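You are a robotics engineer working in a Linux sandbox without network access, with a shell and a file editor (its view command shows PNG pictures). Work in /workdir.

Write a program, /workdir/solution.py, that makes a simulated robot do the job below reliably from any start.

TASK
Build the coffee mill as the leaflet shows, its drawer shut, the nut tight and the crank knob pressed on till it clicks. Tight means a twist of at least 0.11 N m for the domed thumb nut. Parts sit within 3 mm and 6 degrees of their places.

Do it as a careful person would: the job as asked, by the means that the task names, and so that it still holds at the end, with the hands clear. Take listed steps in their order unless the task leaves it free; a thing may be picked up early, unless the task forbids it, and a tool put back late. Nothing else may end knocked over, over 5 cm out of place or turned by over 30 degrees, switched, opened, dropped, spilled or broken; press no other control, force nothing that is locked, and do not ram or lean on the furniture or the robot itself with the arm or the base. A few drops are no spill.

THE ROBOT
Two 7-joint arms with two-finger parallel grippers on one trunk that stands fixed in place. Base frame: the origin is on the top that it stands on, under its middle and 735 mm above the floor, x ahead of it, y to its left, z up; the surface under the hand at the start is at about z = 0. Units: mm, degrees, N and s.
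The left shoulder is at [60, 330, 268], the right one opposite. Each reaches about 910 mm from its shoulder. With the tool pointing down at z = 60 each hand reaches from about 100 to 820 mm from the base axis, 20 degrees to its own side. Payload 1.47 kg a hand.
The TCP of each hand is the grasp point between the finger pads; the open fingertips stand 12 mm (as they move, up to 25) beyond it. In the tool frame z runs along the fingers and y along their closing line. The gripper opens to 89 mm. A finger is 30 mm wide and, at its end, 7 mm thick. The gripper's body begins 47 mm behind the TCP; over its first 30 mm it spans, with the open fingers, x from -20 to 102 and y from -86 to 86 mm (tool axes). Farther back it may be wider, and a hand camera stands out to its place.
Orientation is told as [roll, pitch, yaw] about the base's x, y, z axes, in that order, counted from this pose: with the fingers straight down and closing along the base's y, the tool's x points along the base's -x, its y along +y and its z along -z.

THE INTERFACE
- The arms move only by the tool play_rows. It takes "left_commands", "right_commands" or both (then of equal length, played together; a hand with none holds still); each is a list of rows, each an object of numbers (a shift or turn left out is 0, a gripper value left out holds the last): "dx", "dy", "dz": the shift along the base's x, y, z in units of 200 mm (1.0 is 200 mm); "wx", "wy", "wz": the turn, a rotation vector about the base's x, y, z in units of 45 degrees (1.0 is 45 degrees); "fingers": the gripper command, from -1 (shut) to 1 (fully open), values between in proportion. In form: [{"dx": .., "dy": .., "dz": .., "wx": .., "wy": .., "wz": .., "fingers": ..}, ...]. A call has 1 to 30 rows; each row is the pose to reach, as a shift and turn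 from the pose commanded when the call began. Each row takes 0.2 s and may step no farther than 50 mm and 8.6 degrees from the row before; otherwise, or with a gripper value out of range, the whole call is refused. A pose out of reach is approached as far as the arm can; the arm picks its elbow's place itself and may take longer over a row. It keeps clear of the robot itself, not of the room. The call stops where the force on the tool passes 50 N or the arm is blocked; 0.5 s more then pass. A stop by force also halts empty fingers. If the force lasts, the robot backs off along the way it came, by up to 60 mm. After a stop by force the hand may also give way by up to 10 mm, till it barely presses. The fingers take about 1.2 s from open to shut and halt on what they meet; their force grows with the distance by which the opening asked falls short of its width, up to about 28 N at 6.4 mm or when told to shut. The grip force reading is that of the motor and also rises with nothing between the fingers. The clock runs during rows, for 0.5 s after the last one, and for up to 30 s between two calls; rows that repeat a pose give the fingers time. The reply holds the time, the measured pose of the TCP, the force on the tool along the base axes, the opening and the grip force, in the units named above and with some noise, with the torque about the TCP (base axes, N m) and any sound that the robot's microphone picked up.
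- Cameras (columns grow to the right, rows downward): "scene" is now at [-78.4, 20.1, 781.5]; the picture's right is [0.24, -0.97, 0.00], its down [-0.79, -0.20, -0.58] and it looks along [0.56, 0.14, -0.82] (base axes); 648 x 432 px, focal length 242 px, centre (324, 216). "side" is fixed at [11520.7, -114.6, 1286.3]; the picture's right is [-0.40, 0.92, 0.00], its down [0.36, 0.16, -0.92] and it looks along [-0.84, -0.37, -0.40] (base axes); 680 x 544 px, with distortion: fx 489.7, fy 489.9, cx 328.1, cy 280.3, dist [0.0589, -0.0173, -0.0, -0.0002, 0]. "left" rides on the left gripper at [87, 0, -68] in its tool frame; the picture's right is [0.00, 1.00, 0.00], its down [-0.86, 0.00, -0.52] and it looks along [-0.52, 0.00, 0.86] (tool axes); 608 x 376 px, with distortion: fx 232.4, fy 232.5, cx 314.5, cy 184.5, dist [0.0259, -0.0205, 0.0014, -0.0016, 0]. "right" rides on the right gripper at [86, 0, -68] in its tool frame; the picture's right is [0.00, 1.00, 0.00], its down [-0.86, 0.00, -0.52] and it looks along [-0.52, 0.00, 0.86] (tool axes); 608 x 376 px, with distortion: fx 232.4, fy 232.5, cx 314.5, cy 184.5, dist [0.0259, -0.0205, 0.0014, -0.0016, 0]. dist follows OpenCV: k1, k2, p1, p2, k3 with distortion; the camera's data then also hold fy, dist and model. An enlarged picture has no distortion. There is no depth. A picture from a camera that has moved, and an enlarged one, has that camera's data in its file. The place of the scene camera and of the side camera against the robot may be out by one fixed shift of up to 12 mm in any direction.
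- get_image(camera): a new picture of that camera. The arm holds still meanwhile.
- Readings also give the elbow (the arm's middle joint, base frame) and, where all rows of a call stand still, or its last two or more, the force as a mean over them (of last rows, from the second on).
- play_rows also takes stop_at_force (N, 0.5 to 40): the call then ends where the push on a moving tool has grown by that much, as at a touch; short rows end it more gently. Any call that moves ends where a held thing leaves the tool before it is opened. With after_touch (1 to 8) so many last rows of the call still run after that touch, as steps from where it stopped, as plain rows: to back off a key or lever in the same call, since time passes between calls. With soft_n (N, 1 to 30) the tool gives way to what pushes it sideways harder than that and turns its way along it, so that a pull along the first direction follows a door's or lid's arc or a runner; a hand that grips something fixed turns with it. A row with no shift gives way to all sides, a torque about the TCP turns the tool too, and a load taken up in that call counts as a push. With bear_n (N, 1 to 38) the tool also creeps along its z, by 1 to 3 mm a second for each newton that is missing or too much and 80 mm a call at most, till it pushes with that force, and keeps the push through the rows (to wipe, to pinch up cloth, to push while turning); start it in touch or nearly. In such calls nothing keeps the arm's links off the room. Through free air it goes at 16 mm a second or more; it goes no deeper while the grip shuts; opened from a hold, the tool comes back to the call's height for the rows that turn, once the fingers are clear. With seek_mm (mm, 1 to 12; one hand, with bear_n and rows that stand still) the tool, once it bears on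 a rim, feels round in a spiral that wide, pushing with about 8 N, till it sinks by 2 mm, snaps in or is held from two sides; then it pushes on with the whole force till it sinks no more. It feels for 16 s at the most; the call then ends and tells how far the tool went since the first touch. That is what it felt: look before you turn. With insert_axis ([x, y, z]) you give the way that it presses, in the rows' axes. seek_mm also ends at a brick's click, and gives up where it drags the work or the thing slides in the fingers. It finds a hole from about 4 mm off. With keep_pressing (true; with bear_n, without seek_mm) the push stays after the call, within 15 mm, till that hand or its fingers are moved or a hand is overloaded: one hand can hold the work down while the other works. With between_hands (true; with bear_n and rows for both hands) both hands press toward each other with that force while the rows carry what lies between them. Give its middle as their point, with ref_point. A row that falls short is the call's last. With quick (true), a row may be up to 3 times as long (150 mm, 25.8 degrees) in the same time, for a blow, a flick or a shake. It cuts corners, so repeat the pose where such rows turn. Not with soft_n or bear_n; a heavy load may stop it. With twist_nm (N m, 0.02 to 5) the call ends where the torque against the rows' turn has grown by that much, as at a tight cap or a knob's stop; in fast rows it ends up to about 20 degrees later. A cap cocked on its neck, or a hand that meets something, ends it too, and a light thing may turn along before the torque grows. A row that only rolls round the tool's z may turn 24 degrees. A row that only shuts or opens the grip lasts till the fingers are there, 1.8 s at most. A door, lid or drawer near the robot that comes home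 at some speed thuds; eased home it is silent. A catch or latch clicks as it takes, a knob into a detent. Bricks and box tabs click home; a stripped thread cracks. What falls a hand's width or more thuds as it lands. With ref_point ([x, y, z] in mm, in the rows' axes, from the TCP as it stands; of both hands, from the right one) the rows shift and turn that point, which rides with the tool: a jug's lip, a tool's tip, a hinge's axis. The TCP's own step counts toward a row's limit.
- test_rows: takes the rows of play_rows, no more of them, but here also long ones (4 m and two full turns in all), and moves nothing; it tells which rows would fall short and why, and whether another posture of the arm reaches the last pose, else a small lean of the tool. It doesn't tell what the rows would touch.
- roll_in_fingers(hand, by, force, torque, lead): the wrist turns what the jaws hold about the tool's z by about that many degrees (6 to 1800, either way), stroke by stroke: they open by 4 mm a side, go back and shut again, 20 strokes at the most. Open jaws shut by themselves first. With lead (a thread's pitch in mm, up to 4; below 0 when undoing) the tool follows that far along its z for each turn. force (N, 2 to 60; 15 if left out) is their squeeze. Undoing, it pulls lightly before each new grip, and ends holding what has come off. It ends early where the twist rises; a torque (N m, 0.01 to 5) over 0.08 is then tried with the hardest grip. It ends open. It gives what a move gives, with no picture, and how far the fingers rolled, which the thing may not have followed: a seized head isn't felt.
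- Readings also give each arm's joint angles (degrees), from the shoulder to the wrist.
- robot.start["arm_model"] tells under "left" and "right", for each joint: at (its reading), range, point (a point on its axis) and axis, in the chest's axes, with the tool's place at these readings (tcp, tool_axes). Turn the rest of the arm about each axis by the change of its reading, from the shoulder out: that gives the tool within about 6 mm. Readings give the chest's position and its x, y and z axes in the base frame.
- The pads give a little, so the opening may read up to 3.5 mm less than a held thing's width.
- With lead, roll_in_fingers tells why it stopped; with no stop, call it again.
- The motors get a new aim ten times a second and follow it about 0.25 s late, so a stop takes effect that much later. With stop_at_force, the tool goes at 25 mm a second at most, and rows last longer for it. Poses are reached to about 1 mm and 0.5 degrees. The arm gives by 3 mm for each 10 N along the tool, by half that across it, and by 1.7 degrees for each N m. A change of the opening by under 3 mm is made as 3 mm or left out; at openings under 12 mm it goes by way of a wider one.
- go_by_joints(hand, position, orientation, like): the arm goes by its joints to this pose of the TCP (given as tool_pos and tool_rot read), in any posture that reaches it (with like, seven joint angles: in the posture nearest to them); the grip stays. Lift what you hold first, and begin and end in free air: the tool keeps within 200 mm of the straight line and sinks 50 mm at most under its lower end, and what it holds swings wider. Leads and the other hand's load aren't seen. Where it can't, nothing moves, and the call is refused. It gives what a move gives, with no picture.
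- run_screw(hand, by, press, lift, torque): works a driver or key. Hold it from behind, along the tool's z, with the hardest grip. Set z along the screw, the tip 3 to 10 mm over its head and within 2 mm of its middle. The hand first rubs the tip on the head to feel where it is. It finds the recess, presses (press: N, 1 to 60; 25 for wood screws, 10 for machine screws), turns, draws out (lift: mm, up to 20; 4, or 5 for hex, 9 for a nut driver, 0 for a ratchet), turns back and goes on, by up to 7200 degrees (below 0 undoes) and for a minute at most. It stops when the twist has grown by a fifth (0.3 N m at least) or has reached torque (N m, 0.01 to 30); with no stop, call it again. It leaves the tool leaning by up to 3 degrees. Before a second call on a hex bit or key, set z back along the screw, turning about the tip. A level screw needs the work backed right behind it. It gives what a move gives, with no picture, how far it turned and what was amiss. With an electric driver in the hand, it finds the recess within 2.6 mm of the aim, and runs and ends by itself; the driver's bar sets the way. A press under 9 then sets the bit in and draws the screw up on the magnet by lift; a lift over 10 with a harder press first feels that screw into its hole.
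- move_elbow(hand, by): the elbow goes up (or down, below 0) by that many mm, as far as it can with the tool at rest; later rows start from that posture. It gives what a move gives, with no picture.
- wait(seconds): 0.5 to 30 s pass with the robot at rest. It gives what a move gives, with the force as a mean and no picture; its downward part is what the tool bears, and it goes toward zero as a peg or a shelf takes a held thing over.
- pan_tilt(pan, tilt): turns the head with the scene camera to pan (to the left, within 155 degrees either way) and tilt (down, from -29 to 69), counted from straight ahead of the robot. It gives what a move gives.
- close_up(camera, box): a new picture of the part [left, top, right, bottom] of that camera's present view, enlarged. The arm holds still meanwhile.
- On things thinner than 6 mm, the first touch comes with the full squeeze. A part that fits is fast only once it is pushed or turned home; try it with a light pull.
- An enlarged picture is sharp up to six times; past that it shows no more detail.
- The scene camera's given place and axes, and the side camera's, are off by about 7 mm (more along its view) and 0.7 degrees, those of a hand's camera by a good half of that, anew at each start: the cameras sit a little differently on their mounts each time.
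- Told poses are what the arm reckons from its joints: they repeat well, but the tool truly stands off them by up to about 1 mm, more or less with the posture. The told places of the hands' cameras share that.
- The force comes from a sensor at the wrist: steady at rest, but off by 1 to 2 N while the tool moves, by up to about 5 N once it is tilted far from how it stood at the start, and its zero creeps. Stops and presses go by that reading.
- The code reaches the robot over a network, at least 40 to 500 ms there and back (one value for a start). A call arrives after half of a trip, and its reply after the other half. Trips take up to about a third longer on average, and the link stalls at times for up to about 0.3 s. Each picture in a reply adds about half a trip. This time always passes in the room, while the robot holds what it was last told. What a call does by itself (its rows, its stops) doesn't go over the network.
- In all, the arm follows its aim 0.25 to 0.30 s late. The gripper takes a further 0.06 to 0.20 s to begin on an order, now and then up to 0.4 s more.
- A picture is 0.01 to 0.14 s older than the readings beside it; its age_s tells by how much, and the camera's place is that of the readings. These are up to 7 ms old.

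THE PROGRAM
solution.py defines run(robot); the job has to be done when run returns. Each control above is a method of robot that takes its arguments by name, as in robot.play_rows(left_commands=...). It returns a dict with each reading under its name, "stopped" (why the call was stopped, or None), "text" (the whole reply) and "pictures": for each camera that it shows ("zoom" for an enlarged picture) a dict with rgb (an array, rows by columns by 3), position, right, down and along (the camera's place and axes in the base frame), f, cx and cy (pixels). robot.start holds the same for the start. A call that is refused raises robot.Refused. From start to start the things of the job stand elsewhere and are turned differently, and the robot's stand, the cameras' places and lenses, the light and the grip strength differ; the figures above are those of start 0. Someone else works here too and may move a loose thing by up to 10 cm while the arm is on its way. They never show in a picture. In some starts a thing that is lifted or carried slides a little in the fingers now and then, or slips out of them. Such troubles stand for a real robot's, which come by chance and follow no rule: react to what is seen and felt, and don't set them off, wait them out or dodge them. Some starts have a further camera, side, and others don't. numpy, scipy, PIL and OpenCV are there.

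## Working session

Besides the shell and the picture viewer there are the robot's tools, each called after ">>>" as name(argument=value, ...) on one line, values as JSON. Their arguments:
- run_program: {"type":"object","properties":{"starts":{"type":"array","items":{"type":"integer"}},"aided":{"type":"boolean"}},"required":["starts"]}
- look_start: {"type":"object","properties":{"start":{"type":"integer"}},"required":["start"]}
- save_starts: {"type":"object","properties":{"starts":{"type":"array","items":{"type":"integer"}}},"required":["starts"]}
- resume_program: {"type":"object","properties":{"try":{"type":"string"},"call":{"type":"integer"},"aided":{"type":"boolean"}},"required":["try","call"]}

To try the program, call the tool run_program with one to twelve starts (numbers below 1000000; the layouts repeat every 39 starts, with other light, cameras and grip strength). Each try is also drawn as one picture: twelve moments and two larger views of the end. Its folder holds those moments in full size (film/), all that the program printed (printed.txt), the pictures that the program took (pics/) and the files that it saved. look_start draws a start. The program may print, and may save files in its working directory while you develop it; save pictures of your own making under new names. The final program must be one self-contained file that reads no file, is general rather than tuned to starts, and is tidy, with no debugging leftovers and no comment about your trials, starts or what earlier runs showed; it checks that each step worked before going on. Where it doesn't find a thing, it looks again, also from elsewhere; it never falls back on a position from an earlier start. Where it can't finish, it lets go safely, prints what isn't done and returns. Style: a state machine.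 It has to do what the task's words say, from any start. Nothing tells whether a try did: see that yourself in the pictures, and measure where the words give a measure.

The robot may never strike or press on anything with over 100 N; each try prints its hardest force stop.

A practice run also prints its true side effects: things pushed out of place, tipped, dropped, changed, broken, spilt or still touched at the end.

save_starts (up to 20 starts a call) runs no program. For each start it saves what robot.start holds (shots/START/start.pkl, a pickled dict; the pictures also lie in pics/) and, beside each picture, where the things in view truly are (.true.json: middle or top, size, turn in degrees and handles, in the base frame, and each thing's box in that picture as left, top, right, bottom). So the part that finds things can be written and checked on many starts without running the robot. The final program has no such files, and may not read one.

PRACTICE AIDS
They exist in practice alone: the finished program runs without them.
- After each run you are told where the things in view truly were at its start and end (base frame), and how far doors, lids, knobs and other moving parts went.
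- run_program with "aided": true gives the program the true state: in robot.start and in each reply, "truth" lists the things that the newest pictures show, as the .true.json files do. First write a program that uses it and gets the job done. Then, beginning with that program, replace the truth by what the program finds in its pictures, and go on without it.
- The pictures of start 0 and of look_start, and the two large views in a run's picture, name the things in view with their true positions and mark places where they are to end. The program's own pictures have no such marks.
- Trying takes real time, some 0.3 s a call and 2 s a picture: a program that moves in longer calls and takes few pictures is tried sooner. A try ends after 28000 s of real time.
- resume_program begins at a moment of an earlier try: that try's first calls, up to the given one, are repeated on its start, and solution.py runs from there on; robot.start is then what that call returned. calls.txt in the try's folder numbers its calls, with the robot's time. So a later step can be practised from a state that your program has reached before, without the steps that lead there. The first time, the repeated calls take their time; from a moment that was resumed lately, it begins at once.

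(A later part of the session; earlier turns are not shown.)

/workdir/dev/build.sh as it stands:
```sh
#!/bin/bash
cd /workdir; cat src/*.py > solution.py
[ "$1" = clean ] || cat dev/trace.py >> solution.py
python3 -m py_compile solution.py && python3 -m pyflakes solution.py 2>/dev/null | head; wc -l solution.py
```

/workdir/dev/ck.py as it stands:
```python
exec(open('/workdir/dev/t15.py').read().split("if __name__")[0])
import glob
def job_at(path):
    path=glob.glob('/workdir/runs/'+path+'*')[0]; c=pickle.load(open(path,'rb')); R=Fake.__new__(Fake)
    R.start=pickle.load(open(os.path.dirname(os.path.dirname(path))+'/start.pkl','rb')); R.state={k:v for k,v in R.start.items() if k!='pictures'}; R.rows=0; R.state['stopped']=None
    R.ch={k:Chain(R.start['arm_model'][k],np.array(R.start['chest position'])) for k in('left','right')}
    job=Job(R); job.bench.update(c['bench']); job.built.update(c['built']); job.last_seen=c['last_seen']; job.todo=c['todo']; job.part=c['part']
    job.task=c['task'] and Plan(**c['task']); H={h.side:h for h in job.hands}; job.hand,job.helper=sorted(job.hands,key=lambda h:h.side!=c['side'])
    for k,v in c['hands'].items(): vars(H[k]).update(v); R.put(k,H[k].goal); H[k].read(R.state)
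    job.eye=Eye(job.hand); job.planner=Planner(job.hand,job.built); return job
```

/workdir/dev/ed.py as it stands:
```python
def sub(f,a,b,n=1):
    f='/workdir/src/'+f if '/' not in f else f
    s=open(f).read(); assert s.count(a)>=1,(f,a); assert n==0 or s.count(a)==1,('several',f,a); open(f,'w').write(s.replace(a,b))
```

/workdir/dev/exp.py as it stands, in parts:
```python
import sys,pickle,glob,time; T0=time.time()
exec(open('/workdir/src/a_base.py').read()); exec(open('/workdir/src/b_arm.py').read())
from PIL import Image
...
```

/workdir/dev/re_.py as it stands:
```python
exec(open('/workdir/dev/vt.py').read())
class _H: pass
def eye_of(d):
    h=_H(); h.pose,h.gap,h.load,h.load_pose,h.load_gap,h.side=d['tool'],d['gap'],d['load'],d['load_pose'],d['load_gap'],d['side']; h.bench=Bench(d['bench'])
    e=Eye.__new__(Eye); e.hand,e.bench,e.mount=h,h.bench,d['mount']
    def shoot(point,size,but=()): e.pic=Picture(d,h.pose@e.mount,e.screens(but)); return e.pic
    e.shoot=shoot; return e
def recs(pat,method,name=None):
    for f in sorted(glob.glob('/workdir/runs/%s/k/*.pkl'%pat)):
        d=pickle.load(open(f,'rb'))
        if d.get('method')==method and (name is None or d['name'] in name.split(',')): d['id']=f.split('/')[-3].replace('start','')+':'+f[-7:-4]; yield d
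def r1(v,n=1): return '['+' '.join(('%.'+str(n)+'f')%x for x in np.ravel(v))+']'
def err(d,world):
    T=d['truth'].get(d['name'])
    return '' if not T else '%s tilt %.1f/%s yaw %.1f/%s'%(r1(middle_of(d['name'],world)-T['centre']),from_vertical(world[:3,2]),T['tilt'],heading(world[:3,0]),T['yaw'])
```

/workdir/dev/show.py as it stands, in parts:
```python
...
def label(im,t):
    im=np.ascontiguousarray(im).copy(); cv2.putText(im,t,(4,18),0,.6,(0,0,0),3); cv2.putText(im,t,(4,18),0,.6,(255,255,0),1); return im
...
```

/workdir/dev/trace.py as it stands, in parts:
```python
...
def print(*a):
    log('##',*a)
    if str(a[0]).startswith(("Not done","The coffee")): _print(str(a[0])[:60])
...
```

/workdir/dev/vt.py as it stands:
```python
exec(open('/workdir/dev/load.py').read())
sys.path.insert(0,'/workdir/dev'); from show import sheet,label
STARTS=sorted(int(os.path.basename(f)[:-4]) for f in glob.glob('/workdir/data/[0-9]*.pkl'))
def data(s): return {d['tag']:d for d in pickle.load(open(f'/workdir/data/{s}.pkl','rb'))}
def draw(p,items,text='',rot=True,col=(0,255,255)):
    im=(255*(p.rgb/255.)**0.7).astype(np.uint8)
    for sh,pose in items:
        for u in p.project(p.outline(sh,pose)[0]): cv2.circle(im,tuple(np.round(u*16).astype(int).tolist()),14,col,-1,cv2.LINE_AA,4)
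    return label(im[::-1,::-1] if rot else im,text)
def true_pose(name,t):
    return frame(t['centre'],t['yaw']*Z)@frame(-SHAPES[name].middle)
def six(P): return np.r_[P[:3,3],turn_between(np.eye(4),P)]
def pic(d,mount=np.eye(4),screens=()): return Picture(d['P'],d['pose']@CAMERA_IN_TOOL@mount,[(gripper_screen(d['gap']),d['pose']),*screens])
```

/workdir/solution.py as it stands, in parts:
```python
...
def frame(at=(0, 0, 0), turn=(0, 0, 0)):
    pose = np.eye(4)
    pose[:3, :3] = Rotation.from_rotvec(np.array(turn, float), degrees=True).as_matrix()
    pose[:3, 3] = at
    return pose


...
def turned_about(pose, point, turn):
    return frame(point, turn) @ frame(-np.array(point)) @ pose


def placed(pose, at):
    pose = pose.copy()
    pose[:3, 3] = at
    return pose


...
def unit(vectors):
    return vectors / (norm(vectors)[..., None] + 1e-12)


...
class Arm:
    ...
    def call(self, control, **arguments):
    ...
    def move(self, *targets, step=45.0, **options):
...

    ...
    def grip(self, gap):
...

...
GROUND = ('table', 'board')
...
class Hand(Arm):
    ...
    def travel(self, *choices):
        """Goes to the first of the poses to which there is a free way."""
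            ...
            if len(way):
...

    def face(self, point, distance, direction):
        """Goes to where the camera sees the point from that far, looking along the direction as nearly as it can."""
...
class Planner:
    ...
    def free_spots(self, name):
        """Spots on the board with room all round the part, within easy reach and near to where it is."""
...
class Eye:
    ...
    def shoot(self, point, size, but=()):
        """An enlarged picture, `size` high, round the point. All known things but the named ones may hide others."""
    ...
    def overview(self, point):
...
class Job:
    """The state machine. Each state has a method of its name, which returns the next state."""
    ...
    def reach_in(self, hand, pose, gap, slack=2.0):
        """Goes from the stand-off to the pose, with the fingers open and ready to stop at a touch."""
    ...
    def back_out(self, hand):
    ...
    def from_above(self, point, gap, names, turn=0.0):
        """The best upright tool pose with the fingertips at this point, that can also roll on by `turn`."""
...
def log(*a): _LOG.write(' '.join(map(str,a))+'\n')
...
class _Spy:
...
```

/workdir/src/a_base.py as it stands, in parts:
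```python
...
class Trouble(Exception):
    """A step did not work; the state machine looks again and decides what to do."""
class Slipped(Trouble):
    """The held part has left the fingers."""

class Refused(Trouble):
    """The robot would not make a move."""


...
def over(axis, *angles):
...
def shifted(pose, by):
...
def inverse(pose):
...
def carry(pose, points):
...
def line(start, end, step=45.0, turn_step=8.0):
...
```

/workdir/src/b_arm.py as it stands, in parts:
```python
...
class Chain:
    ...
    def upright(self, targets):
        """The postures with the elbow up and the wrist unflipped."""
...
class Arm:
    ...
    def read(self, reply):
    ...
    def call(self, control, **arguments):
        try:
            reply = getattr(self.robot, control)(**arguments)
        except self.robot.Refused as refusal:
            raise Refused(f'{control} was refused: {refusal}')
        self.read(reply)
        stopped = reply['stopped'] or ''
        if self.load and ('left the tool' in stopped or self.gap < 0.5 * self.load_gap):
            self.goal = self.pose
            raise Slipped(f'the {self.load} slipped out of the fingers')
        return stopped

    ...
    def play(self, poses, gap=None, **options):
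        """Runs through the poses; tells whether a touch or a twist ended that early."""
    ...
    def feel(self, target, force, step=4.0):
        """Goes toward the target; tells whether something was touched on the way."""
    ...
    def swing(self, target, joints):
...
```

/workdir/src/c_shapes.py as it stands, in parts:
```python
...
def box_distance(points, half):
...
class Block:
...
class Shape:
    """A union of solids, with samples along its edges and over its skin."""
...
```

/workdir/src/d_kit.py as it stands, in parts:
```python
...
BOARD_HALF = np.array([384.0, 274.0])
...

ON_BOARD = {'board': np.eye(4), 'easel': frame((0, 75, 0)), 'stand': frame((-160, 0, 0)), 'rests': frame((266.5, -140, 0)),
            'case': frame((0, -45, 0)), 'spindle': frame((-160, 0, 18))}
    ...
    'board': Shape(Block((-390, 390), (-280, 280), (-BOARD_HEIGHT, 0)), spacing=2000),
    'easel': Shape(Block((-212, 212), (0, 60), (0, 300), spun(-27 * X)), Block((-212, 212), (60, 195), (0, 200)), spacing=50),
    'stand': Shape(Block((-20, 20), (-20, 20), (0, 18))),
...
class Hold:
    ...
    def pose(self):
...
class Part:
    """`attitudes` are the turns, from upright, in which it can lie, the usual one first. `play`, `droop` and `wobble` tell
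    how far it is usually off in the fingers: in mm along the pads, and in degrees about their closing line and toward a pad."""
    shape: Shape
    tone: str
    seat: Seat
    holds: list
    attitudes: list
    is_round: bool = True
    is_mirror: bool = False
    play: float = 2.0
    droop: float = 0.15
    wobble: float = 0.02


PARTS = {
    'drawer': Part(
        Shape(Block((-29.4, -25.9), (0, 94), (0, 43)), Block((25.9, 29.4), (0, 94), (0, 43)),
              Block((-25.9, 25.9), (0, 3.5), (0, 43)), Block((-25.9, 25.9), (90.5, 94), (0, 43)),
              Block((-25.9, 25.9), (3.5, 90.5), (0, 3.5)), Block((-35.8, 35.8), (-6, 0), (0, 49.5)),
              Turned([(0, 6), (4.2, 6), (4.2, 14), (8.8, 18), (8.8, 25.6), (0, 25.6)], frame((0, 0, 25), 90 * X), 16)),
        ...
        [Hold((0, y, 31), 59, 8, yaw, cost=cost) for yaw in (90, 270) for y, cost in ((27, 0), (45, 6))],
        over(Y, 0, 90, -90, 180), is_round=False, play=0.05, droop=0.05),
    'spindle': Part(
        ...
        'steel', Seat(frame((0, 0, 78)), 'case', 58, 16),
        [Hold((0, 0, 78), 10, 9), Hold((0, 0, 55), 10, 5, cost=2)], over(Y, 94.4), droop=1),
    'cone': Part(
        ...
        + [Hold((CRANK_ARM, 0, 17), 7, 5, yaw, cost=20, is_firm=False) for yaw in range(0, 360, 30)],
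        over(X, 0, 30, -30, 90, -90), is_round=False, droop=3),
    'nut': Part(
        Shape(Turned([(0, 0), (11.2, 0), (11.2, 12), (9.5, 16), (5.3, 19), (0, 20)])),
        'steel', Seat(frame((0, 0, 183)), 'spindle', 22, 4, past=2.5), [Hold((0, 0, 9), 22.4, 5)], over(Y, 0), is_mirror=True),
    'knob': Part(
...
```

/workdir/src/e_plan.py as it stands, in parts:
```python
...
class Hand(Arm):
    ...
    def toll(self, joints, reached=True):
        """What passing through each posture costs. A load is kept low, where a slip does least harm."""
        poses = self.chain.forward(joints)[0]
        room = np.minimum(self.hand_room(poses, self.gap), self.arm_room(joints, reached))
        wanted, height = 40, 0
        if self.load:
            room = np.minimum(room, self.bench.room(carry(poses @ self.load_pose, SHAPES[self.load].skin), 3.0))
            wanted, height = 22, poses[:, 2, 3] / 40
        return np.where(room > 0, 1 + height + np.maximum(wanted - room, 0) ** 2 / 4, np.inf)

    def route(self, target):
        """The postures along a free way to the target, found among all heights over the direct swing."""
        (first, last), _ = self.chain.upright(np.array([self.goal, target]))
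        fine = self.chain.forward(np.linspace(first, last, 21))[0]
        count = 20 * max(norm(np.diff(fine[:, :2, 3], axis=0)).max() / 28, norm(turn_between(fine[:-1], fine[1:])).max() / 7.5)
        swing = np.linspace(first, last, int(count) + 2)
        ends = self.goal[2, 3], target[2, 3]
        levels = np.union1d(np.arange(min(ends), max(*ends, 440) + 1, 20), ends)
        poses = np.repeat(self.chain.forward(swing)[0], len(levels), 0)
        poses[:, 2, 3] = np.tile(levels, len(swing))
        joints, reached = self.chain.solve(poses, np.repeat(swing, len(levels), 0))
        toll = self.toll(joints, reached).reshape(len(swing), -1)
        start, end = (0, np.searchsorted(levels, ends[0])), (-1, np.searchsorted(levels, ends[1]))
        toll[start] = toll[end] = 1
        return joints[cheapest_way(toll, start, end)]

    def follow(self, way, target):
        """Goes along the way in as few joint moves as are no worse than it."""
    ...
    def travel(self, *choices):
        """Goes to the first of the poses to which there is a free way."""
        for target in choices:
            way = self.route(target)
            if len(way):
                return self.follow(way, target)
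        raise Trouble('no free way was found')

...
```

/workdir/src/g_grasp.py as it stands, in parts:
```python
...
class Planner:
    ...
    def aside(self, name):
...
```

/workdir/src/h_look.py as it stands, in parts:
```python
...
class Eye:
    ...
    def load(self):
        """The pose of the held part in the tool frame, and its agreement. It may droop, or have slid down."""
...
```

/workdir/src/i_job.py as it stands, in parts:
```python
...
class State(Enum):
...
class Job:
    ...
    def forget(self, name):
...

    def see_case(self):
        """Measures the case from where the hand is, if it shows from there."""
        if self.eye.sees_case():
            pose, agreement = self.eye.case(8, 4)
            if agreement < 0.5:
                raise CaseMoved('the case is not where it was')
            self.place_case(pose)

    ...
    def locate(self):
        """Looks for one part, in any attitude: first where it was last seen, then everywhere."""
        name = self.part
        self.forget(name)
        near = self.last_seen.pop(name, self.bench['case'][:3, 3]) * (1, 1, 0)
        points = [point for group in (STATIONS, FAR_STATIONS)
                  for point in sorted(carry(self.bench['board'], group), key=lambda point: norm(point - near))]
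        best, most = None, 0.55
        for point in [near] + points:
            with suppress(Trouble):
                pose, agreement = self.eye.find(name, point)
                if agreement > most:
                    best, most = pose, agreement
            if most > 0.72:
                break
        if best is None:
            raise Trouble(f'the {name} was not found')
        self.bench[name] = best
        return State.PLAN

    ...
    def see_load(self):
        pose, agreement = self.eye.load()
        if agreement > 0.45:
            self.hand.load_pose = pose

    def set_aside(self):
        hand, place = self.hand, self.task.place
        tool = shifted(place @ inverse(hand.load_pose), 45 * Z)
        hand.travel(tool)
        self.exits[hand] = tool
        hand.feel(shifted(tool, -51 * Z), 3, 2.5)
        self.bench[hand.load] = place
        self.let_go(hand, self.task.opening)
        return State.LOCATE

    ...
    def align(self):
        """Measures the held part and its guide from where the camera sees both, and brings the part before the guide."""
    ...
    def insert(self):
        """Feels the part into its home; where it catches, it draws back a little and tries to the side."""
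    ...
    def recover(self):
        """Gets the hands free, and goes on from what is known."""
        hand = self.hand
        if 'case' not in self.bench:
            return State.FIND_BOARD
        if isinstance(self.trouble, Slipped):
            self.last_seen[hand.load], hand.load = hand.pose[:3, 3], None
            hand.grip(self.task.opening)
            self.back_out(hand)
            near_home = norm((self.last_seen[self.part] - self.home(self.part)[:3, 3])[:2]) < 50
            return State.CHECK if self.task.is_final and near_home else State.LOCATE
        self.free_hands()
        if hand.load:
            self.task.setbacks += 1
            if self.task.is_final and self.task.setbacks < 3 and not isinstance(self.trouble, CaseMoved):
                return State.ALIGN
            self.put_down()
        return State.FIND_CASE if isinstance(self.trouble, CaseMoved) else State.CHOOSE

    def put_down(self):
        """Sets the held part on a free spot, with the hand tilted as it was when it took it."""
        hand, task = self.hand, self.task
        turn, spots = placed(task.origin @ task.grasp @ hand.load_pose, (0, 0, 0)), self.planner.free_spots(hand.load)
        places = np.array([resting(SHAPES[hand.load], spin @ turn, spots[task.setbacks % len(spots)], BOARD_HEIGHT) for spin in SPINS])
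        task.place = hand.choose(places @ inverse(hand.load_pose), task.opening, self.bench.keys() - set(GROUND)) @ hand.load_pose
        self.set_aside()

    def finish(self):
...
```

View /tmp/a.png

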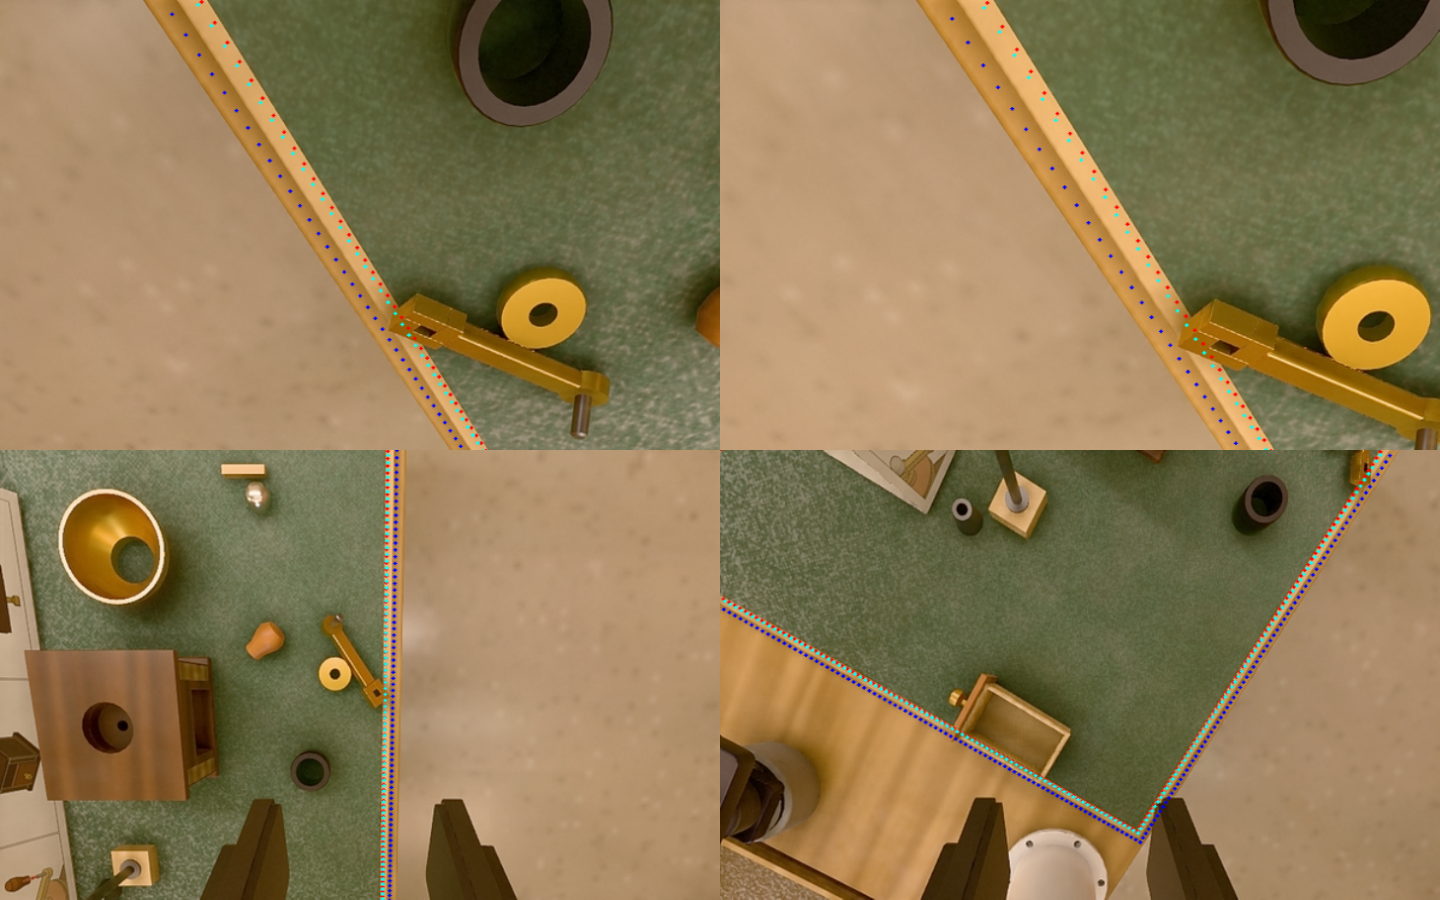

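```bash
cd /workdir; cat > /tmp/e.py <<'EOF'
import sys; sys.path.insert(0,'/workdir/dev')
from ed import sub
# rim
sub('d_kit.py',"ON_BOARD = {'board': np.eye(4), 'easel'","ON_BOARD = {'board': np.eye(4), 'rim': np.eye(4), 'easel'")
sub('d_kit.py',"""    'easel': Shape(""","""    'rim': Shape(*(Block(xs, ys, (0, 5), side) for xs, ys in (((384, 390), (-280, 280)), ((-384, 384), (274, 280)))
                   for side in over(Z, 0, 180)), spacing=2000),
    'easel': Shape(""")
# clarity
sub('d_kit.py','''toward a pad."""
    shape''','''toward a pad.
    `clarity` is the agreement with a picture that it has at the least when its pose is right."""
    shape''')
sub('d_kit.py',"    wobble: float = 0.02\n","    wobble: float = 0.02\n    clarity: float = 0.7\n")
sub('d_kit.py',"is_round=False, play=0.05, droop=0.05)","is_round=False, play=0.05, droop=0.05, clarity=0.5)")
sub('d_kit.py',"over(Y, 94.4), droop=1)","over(Y, 94.4), droop=1, clarity=0.6)")
sub('d_kit.py',"is_round=False, droop=3)","is_round=False, droop=3, clarity=0.8)")
sub('d_kit.py',"over(Y, 0), is_mirror=True)","over(Y, 0), is_mirror=True, clarity=0.6)")
sub('i_job.py','''    def see_case(self):''','''    def least_agreement(self):
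        """What a measurement of the part has to reach to be trusted; the more attempts have failed, the less."""
        return max(PARTS[self.part].clarity - 0.1 * (self.attempts // 3), 0.45)

    def see_case(self):''')
sub('i_job.py',"""        if agreement < 0.5:
            self.forget(name)
            raise Trouble(f'the {name} is not where it was seen')""","""        if agreement < self.least_agreement():
            self.forget(name)
            raise Trouble(f'the {name} is not as it was seen')""")
sub('i_job.py',"            if most > 0.72:","            if most > max(self.least_agreement(), 0.72):")
sub('i_job.py',"""        if agreement > 0.45:
            self.hand.load_pose = pose
""","""        if agreement < self.least_agreement() - 0.1:
            raise Trouble(f'the {self.part} is not seen well in the fingers')
        self.hand.load_pose = pose
""")
# twisted
sub('a_base.py','''class Refused(Trouble):''','''class Twisted(Trouble):
    """The held part has taken another attitude in the fingers."""


class Refused(Trouble):''')
sub('b_arm.py',"""self.gap < 0.5 * self.load_gap):
            self.goal = self.pose
            raise Slipped(f'the {self.load} slipped out of the fingers')
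""","""self.gap < min(self.load_gap / 2, 2.5)):
            self.goal = self.pose
            raise Slipped(f'the {self.load} slipped out of the fingers')
        if self.load and abs(self.gap - self.load_gap) > 5:
            self.goal, self.load_gap = self.pose, self.gap
            raise Twisted(f'the {self.load} twisted in the fingers')
""")
sub('i_job.py',"not isinstance(self.trouble, CaseMoved):\n                return State.ALIGN","not isinstance(self.trouble, (CaseMoved, Twisted)):\n                return State.ALIGN")
sub('i_job.py','''    def set_aside(self):
        hand, place = self.hand, self.task.place
        tool = shifted(place @ inverse(hand.load_pose), 45 * Z)''','''    def set_aside(self, height=45):
        hand, place = self.hand, self.task.place
        tool = shifted(place @ inverse(hand.load_pose), height * Z)''')
sub('i_job.py',"hand.feel(shifted(tool, -51 * Z), 3, 2.5)","hand.feel(shifted(tool, -(height + 6) * Z), 3, 2.5)")
sub('i_job.py',"""        self.set_aside()
""","""        self.set_aside(100)
        self.forget(task.name)
""")
# escapes, off-board toll
sub('e_plan.py','''A load is kept low, where a slip does least harm."""''','''A load is kept low and over the board, where a fall does least harm."""''')
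sub('e_plan.py',"""        wanted, height = 40, 0
""","""        wanted, risk = 40, 0
""")
sub('e_plan.py',"""            wanted, height = 22, poses[:, 2, 3] / 40
        return np.where(room > 0, 1 + height +""","""            beyond = box_distance(carry(inverse(self.bench['board']), poses[:, :3, 3])[:, :2], BOARD_HALF - 60)
            wanted, risk = 22, poses[:, 2, 3] / 40 * (1 + np.maximum(beyond, 0) / 20)
        return np.where(room > 0, 1 + risk +""")
sub('e_plan.py','''    def route(self, target):
        """The postures along a free way to the target, found among all heights over the direct swing."""
        (first, last), _ = self.chain.upright(np.array([self.goal, target]))''','''    def route(self, origin, target):
        """The postures along a free way to the target, found among all heights over the direct swing."""
        (first, last), _ = self.chain.upright(np.array([origin, target]))''')
sub('e_plan.py',"ends = self.goal[2, 3], target[2, 3]","ends = origin[2, 3], target[2, 3]")
sub('e_plan.py','''        """Goes to the first of the poses to which there is a free way."""
        for target in choices:
            way = self.route(target)
            if len(way):
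                return self.follow(way, target)
''','''        """Goes to the first of the poses to which there is a free way; if it is hemmed in, it first steps aside."""
        steps = [-self.goal[:3, 2]] + [spin[:3, 0] + 0.2 * Z for spin in over(Z, *range(0, 360, 45))]
        lanes = [np.array(line(self.goal, shifted(self.goal, 80 * step), 10)) for step in steps]
        tolls = np.array([self.toll(*self.chain.upright(lane)).sum() for lane in lanes])
        for lane in [[]] + [list(lanes[i]) for i in np.argsort(tolls)[:3] if np.isfinite(tolls[i])]:
            for target in choices:
                way = self.route([self.goal, *lane][-1], target)
                if len(way):
                    self.play(lane)
                    return self.follow(way, target)
''')
EOF
python3 /tmp/e.py; dev/build.sh; cat > /tmp/n.py <<'EOF'
exec(open('/workdir/dev/ck.py').read())
J=job_at('037_start14/c/0437_ALIGN'); J.bench['rim']=J.bench['board']
J.eye.load=lambda:(J.hand.load_pose,1); J.eye.sees_case=lambda:False; J.eye.crank=lambda p,t:(p,1)
J.hand.load_gap=J.hand.gap; print(J.hand.pose[:3,3]); t=time.time(); print(J.align(),J.hand.pose[:3,3],time.time()-t)
EOF
python3 /tmp/n.py; cat dev/exp_cone.py
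```

```text
1988 solution.py
[449.11 196.4   61.62]
State.INSERT [490.02 149.11 253.81] 1.825683832168579

def run(robot):
    job=Job(_Spy(robot,dict(robot.start))); st=State.FIND_BOARD
    while st is not State.CHOOSE: st=getattr(job,st.name.lower())()
    h=job.hand; name='cone'; s=int(os.getcwd().split('start')[-1])
    for tilt,e,zc in [(-30,-8,3),(-30,-4,3),(-30,0,3),(-30,4,3),(-40,0,3),(-40,3,3),(-40,6,3),(-40,-3,3),(-50,0,3),(-50,3,3),(-50,6,3),(-50,9,3),(-50,-3,3),(-60,3,4),(-60,8,4),(-20,-14,8),(-30,-13,6),(-40,-6,3)]:
        pose=job.bench[name]; yaw=130
        def G(p):
            T=pointing_down(yaw,tilt); fw=unit(T[:3,2]*(1,1,0)); T=placed(T,p[:3,3]+zc*Z+e*fw); return T@frame((15*np.sign(T[2,0]+1e-6),0,-finger_reach(24)))
        h.grip(44); h.travel(G(pose)@frame(-65*Z)); pose,a=job.eye.loose(name,pose,14); pose=placed(np.eye(4),np.r_[pose[:2,3],9]); g=G(pose); job.bench.pop(name)
        job.reach_in(h,g,44); h.settle(g,1.0); h.grip(0); o=[h.gap,h.force]
        h.move(shifted(g,8*Z),step=3); o+=[h.gap,h.force]
        h.settle(h.goal,2); h.call('wait',seconds=3); o+=[h.gap]
        log('EXP',tilt,e,zc,*o)
        if h.gap>o[0]-1: h.feel(g,2,2)
        job.let_go(h,44); job.bench[name]=pose
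```

```bash
cd /workdir; dev/build.sh; cat > dev/exp_nut.py <<'EOF'

def run(robot):
    job=Job(_Spy(robot,dict(robot.start))); st=State.FIND_BOARD
    while st is not State.CHOOSE: st=getattr(job,st.name.lower())()
    h=job.hand; s=int(os.getcwd().split('start')[-1]); rng=np.random.default_rng(s)
    at=job.last_seen['nut']; job.bench.pop('nut',None); spot=job.planner.free_spots('hopper')[0]; tilt=0
    for i in range(11):
        job.eye.overview(at*(1,1,0)); T=_TRUTH.get('nut')
        if not T: log('LOST'); break
        at=np.array(T['centre']); log('EXP',_N[1],T)
        h.face(at,186,unit((at-h.chain.shoulder)*(1,1,0))-2*Z); job.eye.shoot(at,80); job.eye.shoot(at,48); log('EXP close',_N[1],_TRUTH.get('nut'))
        at=np.array(_TRUTH['nut']['centre'])
        try:
            g=job.from_above(np.r_[at[:2],13],22,job.bench.keys()-set(GROUND)); h.grip(42); h.travel(g@frame(-65*Z)); job.eye.shoot(at,54); log('EXP pick',_N[1],_TRUTH.get('nut'))
            job.reach_in(h,g,42); h.grip(0); log('EXP gap',h.gap); job.back_out(h)
            p=placed(g,np.r_[spot[:2],rng.uniform(90,170)]); h.move(placed(g,np.r_[g[:2,3],p[2,3]+30]),shifted(p,30*Z),p)
            w=rng.normal(size=3)*(1,1,0); w=unit(w)*rng.uniform(10,45); v=unit(rng.normal(size=3)*(1,1,0))*rng.uniform(0,25)
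            q=turned_about(p,p[:3,3],w); h.move(q); h.play([shifted(q,v*k) for k in (1,2)],42); h.call('wait',seconds=2); at=h.pose[:3,3]
        except Trouble as e: log('EXP trouble',e); job.back_out(h)
EOF
cat dev/exp_nut.py >> solution.py
```

```text
1988 solution.py
```

>>> run_program(starts=[9,4,6,10], aided=true)

```text
start 9: the program ran to its end; ended at 244 s after 155 calls; force stops 0; side effects: none; picture: runs/038_start9/film.png
truly, at the start (base frame, mm): grounds drawer middle [448.0, -293.0, 34.0], turned -6.0 degrees; mill spindle middle [385.0, -108.0, 73.0], turned 0.0 degrees; cone burr middle [229.0, -49.0, 22.0], turned -146.0 degrees; ring burr middle [350.0, -258.0, 24.0], turned 113.0 degrees; bean hopper middle [705.0, -97.0, 31.0], turned 96.0 degrees; copper hopper lid middle [850.0, -117.0, 21.0], turned 110.0 degrees; setting ring middle [626.0, -274.0, 13.0], turned -135.0 degrees; mill crank middle [627.0, -339.0, 22.0], turned 75.0 degrees; domed thumb nut middle [556.0, -320.0, 19.0], turned 174.0 degrees; wooden crank knob middle [907.0, -229.0, 21.0], turned 172.0 degrees; coffee mill leaflet middle [545.0, 63.0, 142.0], turned 0.0 degrees; inlaid mill case middle [545.0, -152.0, 58.0], turned 0.0 degrees; coffee mill board middle [545.0, -108.0, 14.0], turned 0.0 degrees
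truly, at the end (base frame, mm): grounds drawer middle [723.0, -196.0, 52.0], turned -15.0 degrees; mill spindle middle [385.0, -108.0, 73.0], turned 0.0 degrees; cone burr middle [229.0, -49.0, 22.0], turned -146.0 degrees; ring burr middle [350.0, -258.0, 24.0], turned 113.0 degrees; bean hopper middle [705.0, -96.0, 31.0], turned 96.0 degrees; copper hopper lid middle [850.0, -117.0, 21.0], turned 110.0 degrees; setting ring middle [626.0, -274.0, 13.0], turned -135.0 degrees; mill crank middle [627.0, -339.0, 22.0], turned 75.0 degrees; domed thumb nut middle [441.0, -174.0, 19.0], turned 94.0 degrees; wooden crank knob middle [907.0, -229.0, 21.0], turned 172.0 degrees; inlaid mill case middle [545.0, -152.0, 58.0], turned 0.0 degrees; coffee mill board middle [545.0, -108.0, 14.0], turned 0.0 degrees; coffee mill leaflet middle [545.0, 63.0, 142.0], turned 0.0 degrees

start 4: the program crashed; ended at 125 s after 64 calls; force stops 0; side effects: mill nut on the floor; picture: runs/038_start4/film.png
truly, at the start (base frame, mm): grounds drawer middle [669.0, 300.0, 34.0], turned 107.0 degrees; mill spindle middle [715.0, 108.0, 73.0], turned -180.0 degrees; cone burr middle [882.0, 94.0, 22.0], turned 59.0 degrees; ring burr middle [806.0, 343.0, 24.0], turned 176.0 degrees; bean hopper middle [385.0, 108.0, 31.0], turned -180.0 degrees; copper hopper lid middle [249.0, 49.0, 21.0], turned -24.0 degrees; setting ring middle [236.0, 366.0, 13.0], turned -27.0 degrees; mill crank middle [418.0, 229.0, 22.0], turned -13.0 degrees; domed thumb nut middle [424.0, 362.0, 19.0], turned -39.0 degrees; wooden crank knob middle [374.0, 368.0, 21.0], turned -77.0 degrees; coffee mill leaflet middle [555.0, -62.0, 142.0], turned -180.0 degrees; inlaid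 mill case middle [555.0, 152.0, 58.0], turned -180.0 degrees; coffee mill board middle [555.0, 108.0, 14.0], turned -180.0 degrees
truly, at the end (base frame, mm): grounds drawer middle [669.0, 300.0, 34.0], turned 107.0 degrees; mill spindle middle [715.0, 108.0, 73.0], turned -180.0 degrees; cone burr middle [882.0, 94.0, 22.0], turned 59.0 degrees; ring burr middle [806.0, 343.0, 24.0], turned 176.0 degrees; bean hopper middle [385.0, 108.0, 31.0], turned -180.0 degrees; copper hopper lid middle [249.0, 49.0, 21.0], turned -24.0 degrees; setting ring middle [236.0, 366.0, 13.0], turned -27.0 degrees; mill crank middle [418.0, 229.0, 22.0], turned -13.0 degrees; domed thumb nut middle [-403.0, 1627.0, -724.0], turned 58.0 degrees; wooden crank knob middle [373.0, 373.0, 21.0], turned -76.0 degrees; inlaid mill case middle [555.0, 152.0, 58.0], turned -180.0 degrees
Traceback (most recent call last):
  File "solution.py", line 1999, in run
    h.face(at,186,unit((at-h.chain.shoulder)*(1,1,0))-2*Z); job.eye.shoot(at,80); job.eye.shoot(at,48); log('EXP close',_N[1],_TRUTH.get('nut'))
    ~~~~~~^^^^^^^^^^^^^^^^^^^^^^^^^^^^^^^^^^^^^^^^^^^^^^^^
  File "solution.py", line 709, in face
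    self.travel(*(poses[i] for i in np.argsort(cost)[:8] if np.isfinite(cost[i])))
    ~~~~~~~~~~~^^^^^^^^^^^^^^^^^^^^^^^^^^^^^^^^^^^^^^^^^^^^^^^^^^^^^^^^^^^^^^^^^^^
  File "solution.py", line 698, in travel
    raise Trouble('no free way was found')
<run_path>.Trouble: no free way was found

start 6: the program ran to its end; ended at 229 s after 119 calls; force stops 0; side effects: none; picture: runs/038_start6/film.png
truly, at the start (base frame, mm): grounds drawer middle [354.0, -258.0, 34.0], turned -5.0 degrees; mill spindle middle [385.0, -108.0, 73.0], turned 0.0 degrees; cone burr middle [452.0, -111.0, 22.0], turned 102.0 degrees; ring burr middle [232.0, -246.0, 24.0], turned -124.0 degrees; bean hopper middle [710.0, -123.0, 31.0], turned 6.0 degrees; copper hopper lid middle [839.0, -39.0, 21.0], turned -136.0 degrees; setting ring middle [469.0, -373.0, 13.0], turned 134.0 degrees; mill crank middle [888.0, -258.0, 22.0], turned 103.0 degrees; domed thumb nut middle [551.0, -252.0, 19.0], turned -160.0 degrees; wooden crank knob middle [527.0, -380.0, 21.0], turned 169.0 degrees; coffee mill leaflet middle [545.0, 63.0, 142.0], turned 0.0 degrees; inlaid mill case middle [545.0, -152.0, 58.0], turned 0.0 degrees; coffee mill board middle [545.0, -108.0, 14.0], turned 0.0 degrees
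truly, at the end (base frame, mm): grounds drawer middle [354.0, -258.0, 34.0], turned -5.0 degrees; mill spindle middle [385.0, -108.0, 73.0], turned 0.0 degrees; cone burr middle [452.0, -111.0, 22.0], turned 102.0 degrees; ring burr middle [232.0, -246.0, 24.0], turned -124.0 degrees; bean hopper middle [710.0, -123.0, 31.0], turned 6.0 degrees; copper hopper lid middle [839.0, -39.0, 21.0], turned -136.0 degrees; setting ring middle [469.0, -373.0, 13.0], turned 134.0 degrees; mill crank middle [888.0, -258.0, 22.0], turned 103.0 degrees; domed thumb nut middle [551.0, -252.0, 19.0], turned -160.0 degrees; wooden crank knob middle [527.0, -380.0, 21.0], turned 169.0 degrees; inlaid mill case middle [545.0, -152.0, 58.0], turned 0.0 degrees; coffee mill board middle [545.0, -108.0, 14.0], turned 0.0 degrees; coffee mill leaflet middle [545.0, 63.0, 142.0], turned 0.0 degrees; green ray tile middle [505.0, -235.0, -287.0], turned -4.0 degrees; white wedge tile middle [415.0, -235.0, -287.0], turned -4.0 degrees

start 10: the program ran to its end; ended at 319 s after 145 calls; force stops 0; side effects: none; picture: runs/038_start10/film.png
truly, at the start (base frame, mm): grounds drawer middle [446.0, -324.0, 34.0], turned 63.0 degrees; mill spindle middle [385.0, -108.0, 73.0], turned 0.0 degrees; cone burr middle [222.0, -57.0, 22.0], turned -118.0 degrees; ring burr middle [318.0, -215.0, 24.0], turned 136.0 degrees; bean hopper middle [707.0, -127.0, 31.0], turned 159.0 degrees; copper hopper lid middle [855.0, -103.0, 21.0], turned -167.0 degrees; setting ring middle [602.0, -267.0, 13.0], turned 144.0 degrees; mill crank middle [731.0, -250.0, 26.0], turned 167.0 degrees; domed thumb nut middle [620.0, -353.0, 19.0], turned 89.0 degrees; wooden crank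 knob middle [868.0, -305.0, 21.0], turned -79.0 degrees; coffee mill leaflet middle [545.0, 63.0, 142.0], turned 0.0 degrees; inlaid mill case middle [545.0, -152.0, 58.0], turned 0.0 degrees; coffee mill board middle [545.0, -108.0, 14.0], turned 0.0 degrees
truly, at the end (base frame, mm): grounds drawer middle [446.0, -324.0, 34.0], turned 63.0 degrees; mill spindle middle [385.0, -108.0, 73.0], turned 0.0 degrees; cone burr middle [222.0, -57.0, 22.0], turned -118.0 degrees; ring burr middle [318.0, -215.0, 24.0], turned 136.0 degrees; bean hopper middle [707.0, -127.0, 31.0], turned 159.0 degrees; copper hopper lid middle [855.0, -103.0, 21.0], turned -167.0 degrees; setting ring middle [602.0, -267.0, 13.0], turned 144.0 degrees; mill crank middle [731.0, -249.0, 27.0], turned 166.0 degrees; domed thumb nut middle [758.0, -279.0, 19.0], turned -64.0 degrees; wooden crank knob middle [868.0, -305.0, 21.0], turned -79.0 degrees; inlaid mill case middle [545.0, -152.0, 58.0], turned 0.0 degrees; coffee mill board middle [545.0, -108.0, 14.0], turned 0.0 degrees; coffee mill leaflet middle [545.0, 63.0, 142.0], turned 0.0 degrees
```

```bash
cd /workdir; for s in 9 4 6 10; do echo == $s; grep "^EXP\|LOST" runs/038_start$s/log.txt | grep -v "close\|pick" | sed "s/'name'.*'centre'//; s/'size.*'yaw'/yaw/; s/'box.*//" | cut -c1-70 | tr '\n' '|'; echo; done; grep -m1 "^EXP" runs/038_start4/log.txt
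```

```text
== 9
EXP 7 {: [556.0, -320.0, 19.0], yaw: 174.0, 'tilt': 0, 'foot_top_z': [|EXP gap 22.7|EXP 11 {: [705.0, -203.0, 19.0], yaw: 168.0, 'tilt': 0, 'foot_top_z': |EXP gap 22.4|EXP trouble a pose was out of reach|EXP 15 {: [636.0, -222.0, 308.0], yaw: 171.0, 'tilt': 20, 'foot_top_z'|EXP trouble there is no room for the hand|EXP 18 {: [487.0, -262.0, 308.0], yaw: 172.0, 'tilt': 20, 'foot_top_z'|EXP gap 3.9|EXP 22 {: [441.0, -174.0, 19.0], yaw: 94.0, 'tilt': 180, 'foot_top_z':|EXP trouble there is no room for the hand|EXP 25 {: [441.0, -174.0, 19.0], yaw: 94.0, 'tilt': 180, 'foot_top_z':|EXP trouble there is no room for the hand|EXP 28 {: [441.0, -174.0, 19.0], yaw: 94.0, 'tilt': 180, 'foot_top_z':|EXP trouble there is no room for the hand|EXP 31 {: [441.0, -174.0, 19.0], yaw: 94.0, 'tilt': 180, 'foot_top_z':|EXP trouble there is no room for the hand|EXP 34 {: [441.0, -174.0, 19.0], yaw: 94.0, 'tilt': 180, 'foot_top_z':|EXP trouble there is no room for the hand|EXP 37 {: [441.0, -174.0, 19.0], yaw: 94.0, 'tilt': 180, 'foot_top_z':|EXP trouble there is no room for the hand|EXP 40 {: [441.0, -174.0, 19.0], yaw: 94.0, 'tilt': 180, 'foot_top_z':|EXP trouble there is no room for the hand|
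== 4
EXP 6 {: [424.0, 362.0, 19.0], yaw: -39.0, 'tilt': 0, 'foot_top_z': [9|EXP gap 22.8|EXP 10 {: [348.0, 280.0, 20.0], yaw: 33.0, 'tilt': 86, 'foot_top_z': [|EXP gap 23.1|EXP 14 {: [-403.0, 1627.0, -724.0], yaw: 58.0, 'tilt': 148, 'foot_top_|
== 6
EXP 6 {: [551.0, -252.0, 19.0], yaw: -160.0, 'tilt': 0, 'foot_top_z': |EXP trouble there is no room for the hand|EXP 9 {: [551.0, -252.0, 19.0], yaw: -160.0, 'tilt': 0, 'foot_top_z': |EXP trouble there is no room for the hand|EXP 12 {: [551.0, -252.0, 19.0], yaw: -160.0, 'tilt': 0, 'foot_top_z':|EXP trouble there is no room for the hand|EXP 15 {: [551.0, -252.0, 19.0], yaw: -160.0, 'tilt': 0, 'foot_top_z':|EXP trouble there is no room for the hand|EXP 18 {: [551.0, -252.0, 19.0], yaw: -160.0, 'tilt': 0, 'foot_top_z':|EXP trouble there is no room for the hand|EXP 21 {: [551.0, -252.0, 19.0], yaw: -160.0, 'tilt': 0, 'foot_top_z':|EXP trouble there is no room for the hand|EXP 24 {: [551.0, -252.0, 19.0], yaw: -160.0, 'tilt': 0, 'foot_top_z':|EXP trouble there is no room for the hand|EXP 27 {: [551.0, -252.0, 19.0], yaw: -160.0, 'tilt': 0, 'foot_top_z':|EXP trouble there is no room for the hand|EXP 30 {: [551.0, -252.0, 19.0], yaw: -160.0, 'tilt': 0, 'foot_top_z':|EXP trouble there is no room for the hand|EXP 33 {: [551.0, -252.0, 19.0], yaw: -160.0, 'tilt': 0, 'foot_top_z':|EXP trouble there is no room for the hand|EXP 36 {: [551.0, -252.0, 19.0], yaw: -160.0, 'tilt': 0, 'foot_top_z':|EXP trouble there is no room for the hand|
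== 10
EXP 6 {: [620.0, -353.0, 19.0], yaw: 89.0, 'tilt': 0, 'foot_top_z': [9|EXP gap 22.8|EXP 10 {: [703.0, -267.0, 19.0], yaw: -165.0, 'tilt': 180, 'foot_top_z|EXP gap 22.8|EXP 14 {: [704.0, -328.0, 19.0], yaw: -86.0, 'tilt': 0, 'foot_top_z': |EXP gap 22.8|EXP 18 {: [758.0, -279.0, 19.0], yaw: -64.0, 'tilt': 0, 'foot_top_z': |EXP trouble there is no room for the hand|EXP 21 {: [758.0, -279.0, 19.0], yaw: -64.0, 'tilt': 0, 'foot_top_z': |EXP trouble there is no room for the hand|EXP 24 {: [758.0, -279.0, 19.0], yaw: -64.0, 'tilt': 0, 'foot_top_z': |EXP trouble there is no room for the hand|EXP 27 {: [758.0, -279.0, 19.0], yaw: -64.0, 'tilt': 0, 'foot_top_z': |EXP trouble there is no room for the hand|EXP 30 {: [758.0, -279.0, 19.0], yaw: -64.0, 'tilt': 0, 'foot_top_z': |EXP trouble there is no room for the hand|EXP 33 {: [758.0, -279.0, 19.0], yaw: -64.0, 'tilt': 0, 'foot_top_z': |EXP trouble there is no room for the hand|EXP 36 {: [758.0, -279.0, 19.0], yaw: -64.0, 'tilt': 0, 'foot_top_z': |EXP trouble there is no room for the hand|EXP 39 {: [758.0, -279.0, 19.0], yaw: -64.0, 'tilt': 0, 'foot_top_z': |EXP trouble there is no room for the hand|
EXP 6 {'name': 'domed thumb nut', 'centre': [424.0, 362.0, 19.0], 'size': [23.0, 23.0, 20.0], 'yaw': -39.0, 'tilt': 0, 'foot_top_z': [9.0, 29.0]}
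```

```bash
cd /workdir; cat > /tmp/n.py <<'EOF'
exec(open('/workdir/dev/re_.py').read())
ims=[]
for f in ('9/k/009','9/k/010','9/k/024','4/k/008','4/k/012','4/k/013','10/k/012','10/k/013','10/k/016','10/k/017','6/k/008','10/k/020'):
    d=pickle.load(open('/workdir/runs/038_start%s.pkl'%f,'rb'))
    ims.append(label(cv2.resize((255*(d['rgb']/255.)**0.7).astype(np.uint8),(400,250))[::-1,::-1].copy(),'%s t%s'%(f,d['truth'].get('nut',{}).get('tilt'))))
cv2.imwrite('/tmp/a.png',np.vstack([np.hstack(ims[i:i+3]) for i in range(0,12,3)])[...,::-1])
EOF
python3 /tmp/n.py
```

```text
(no output)
```

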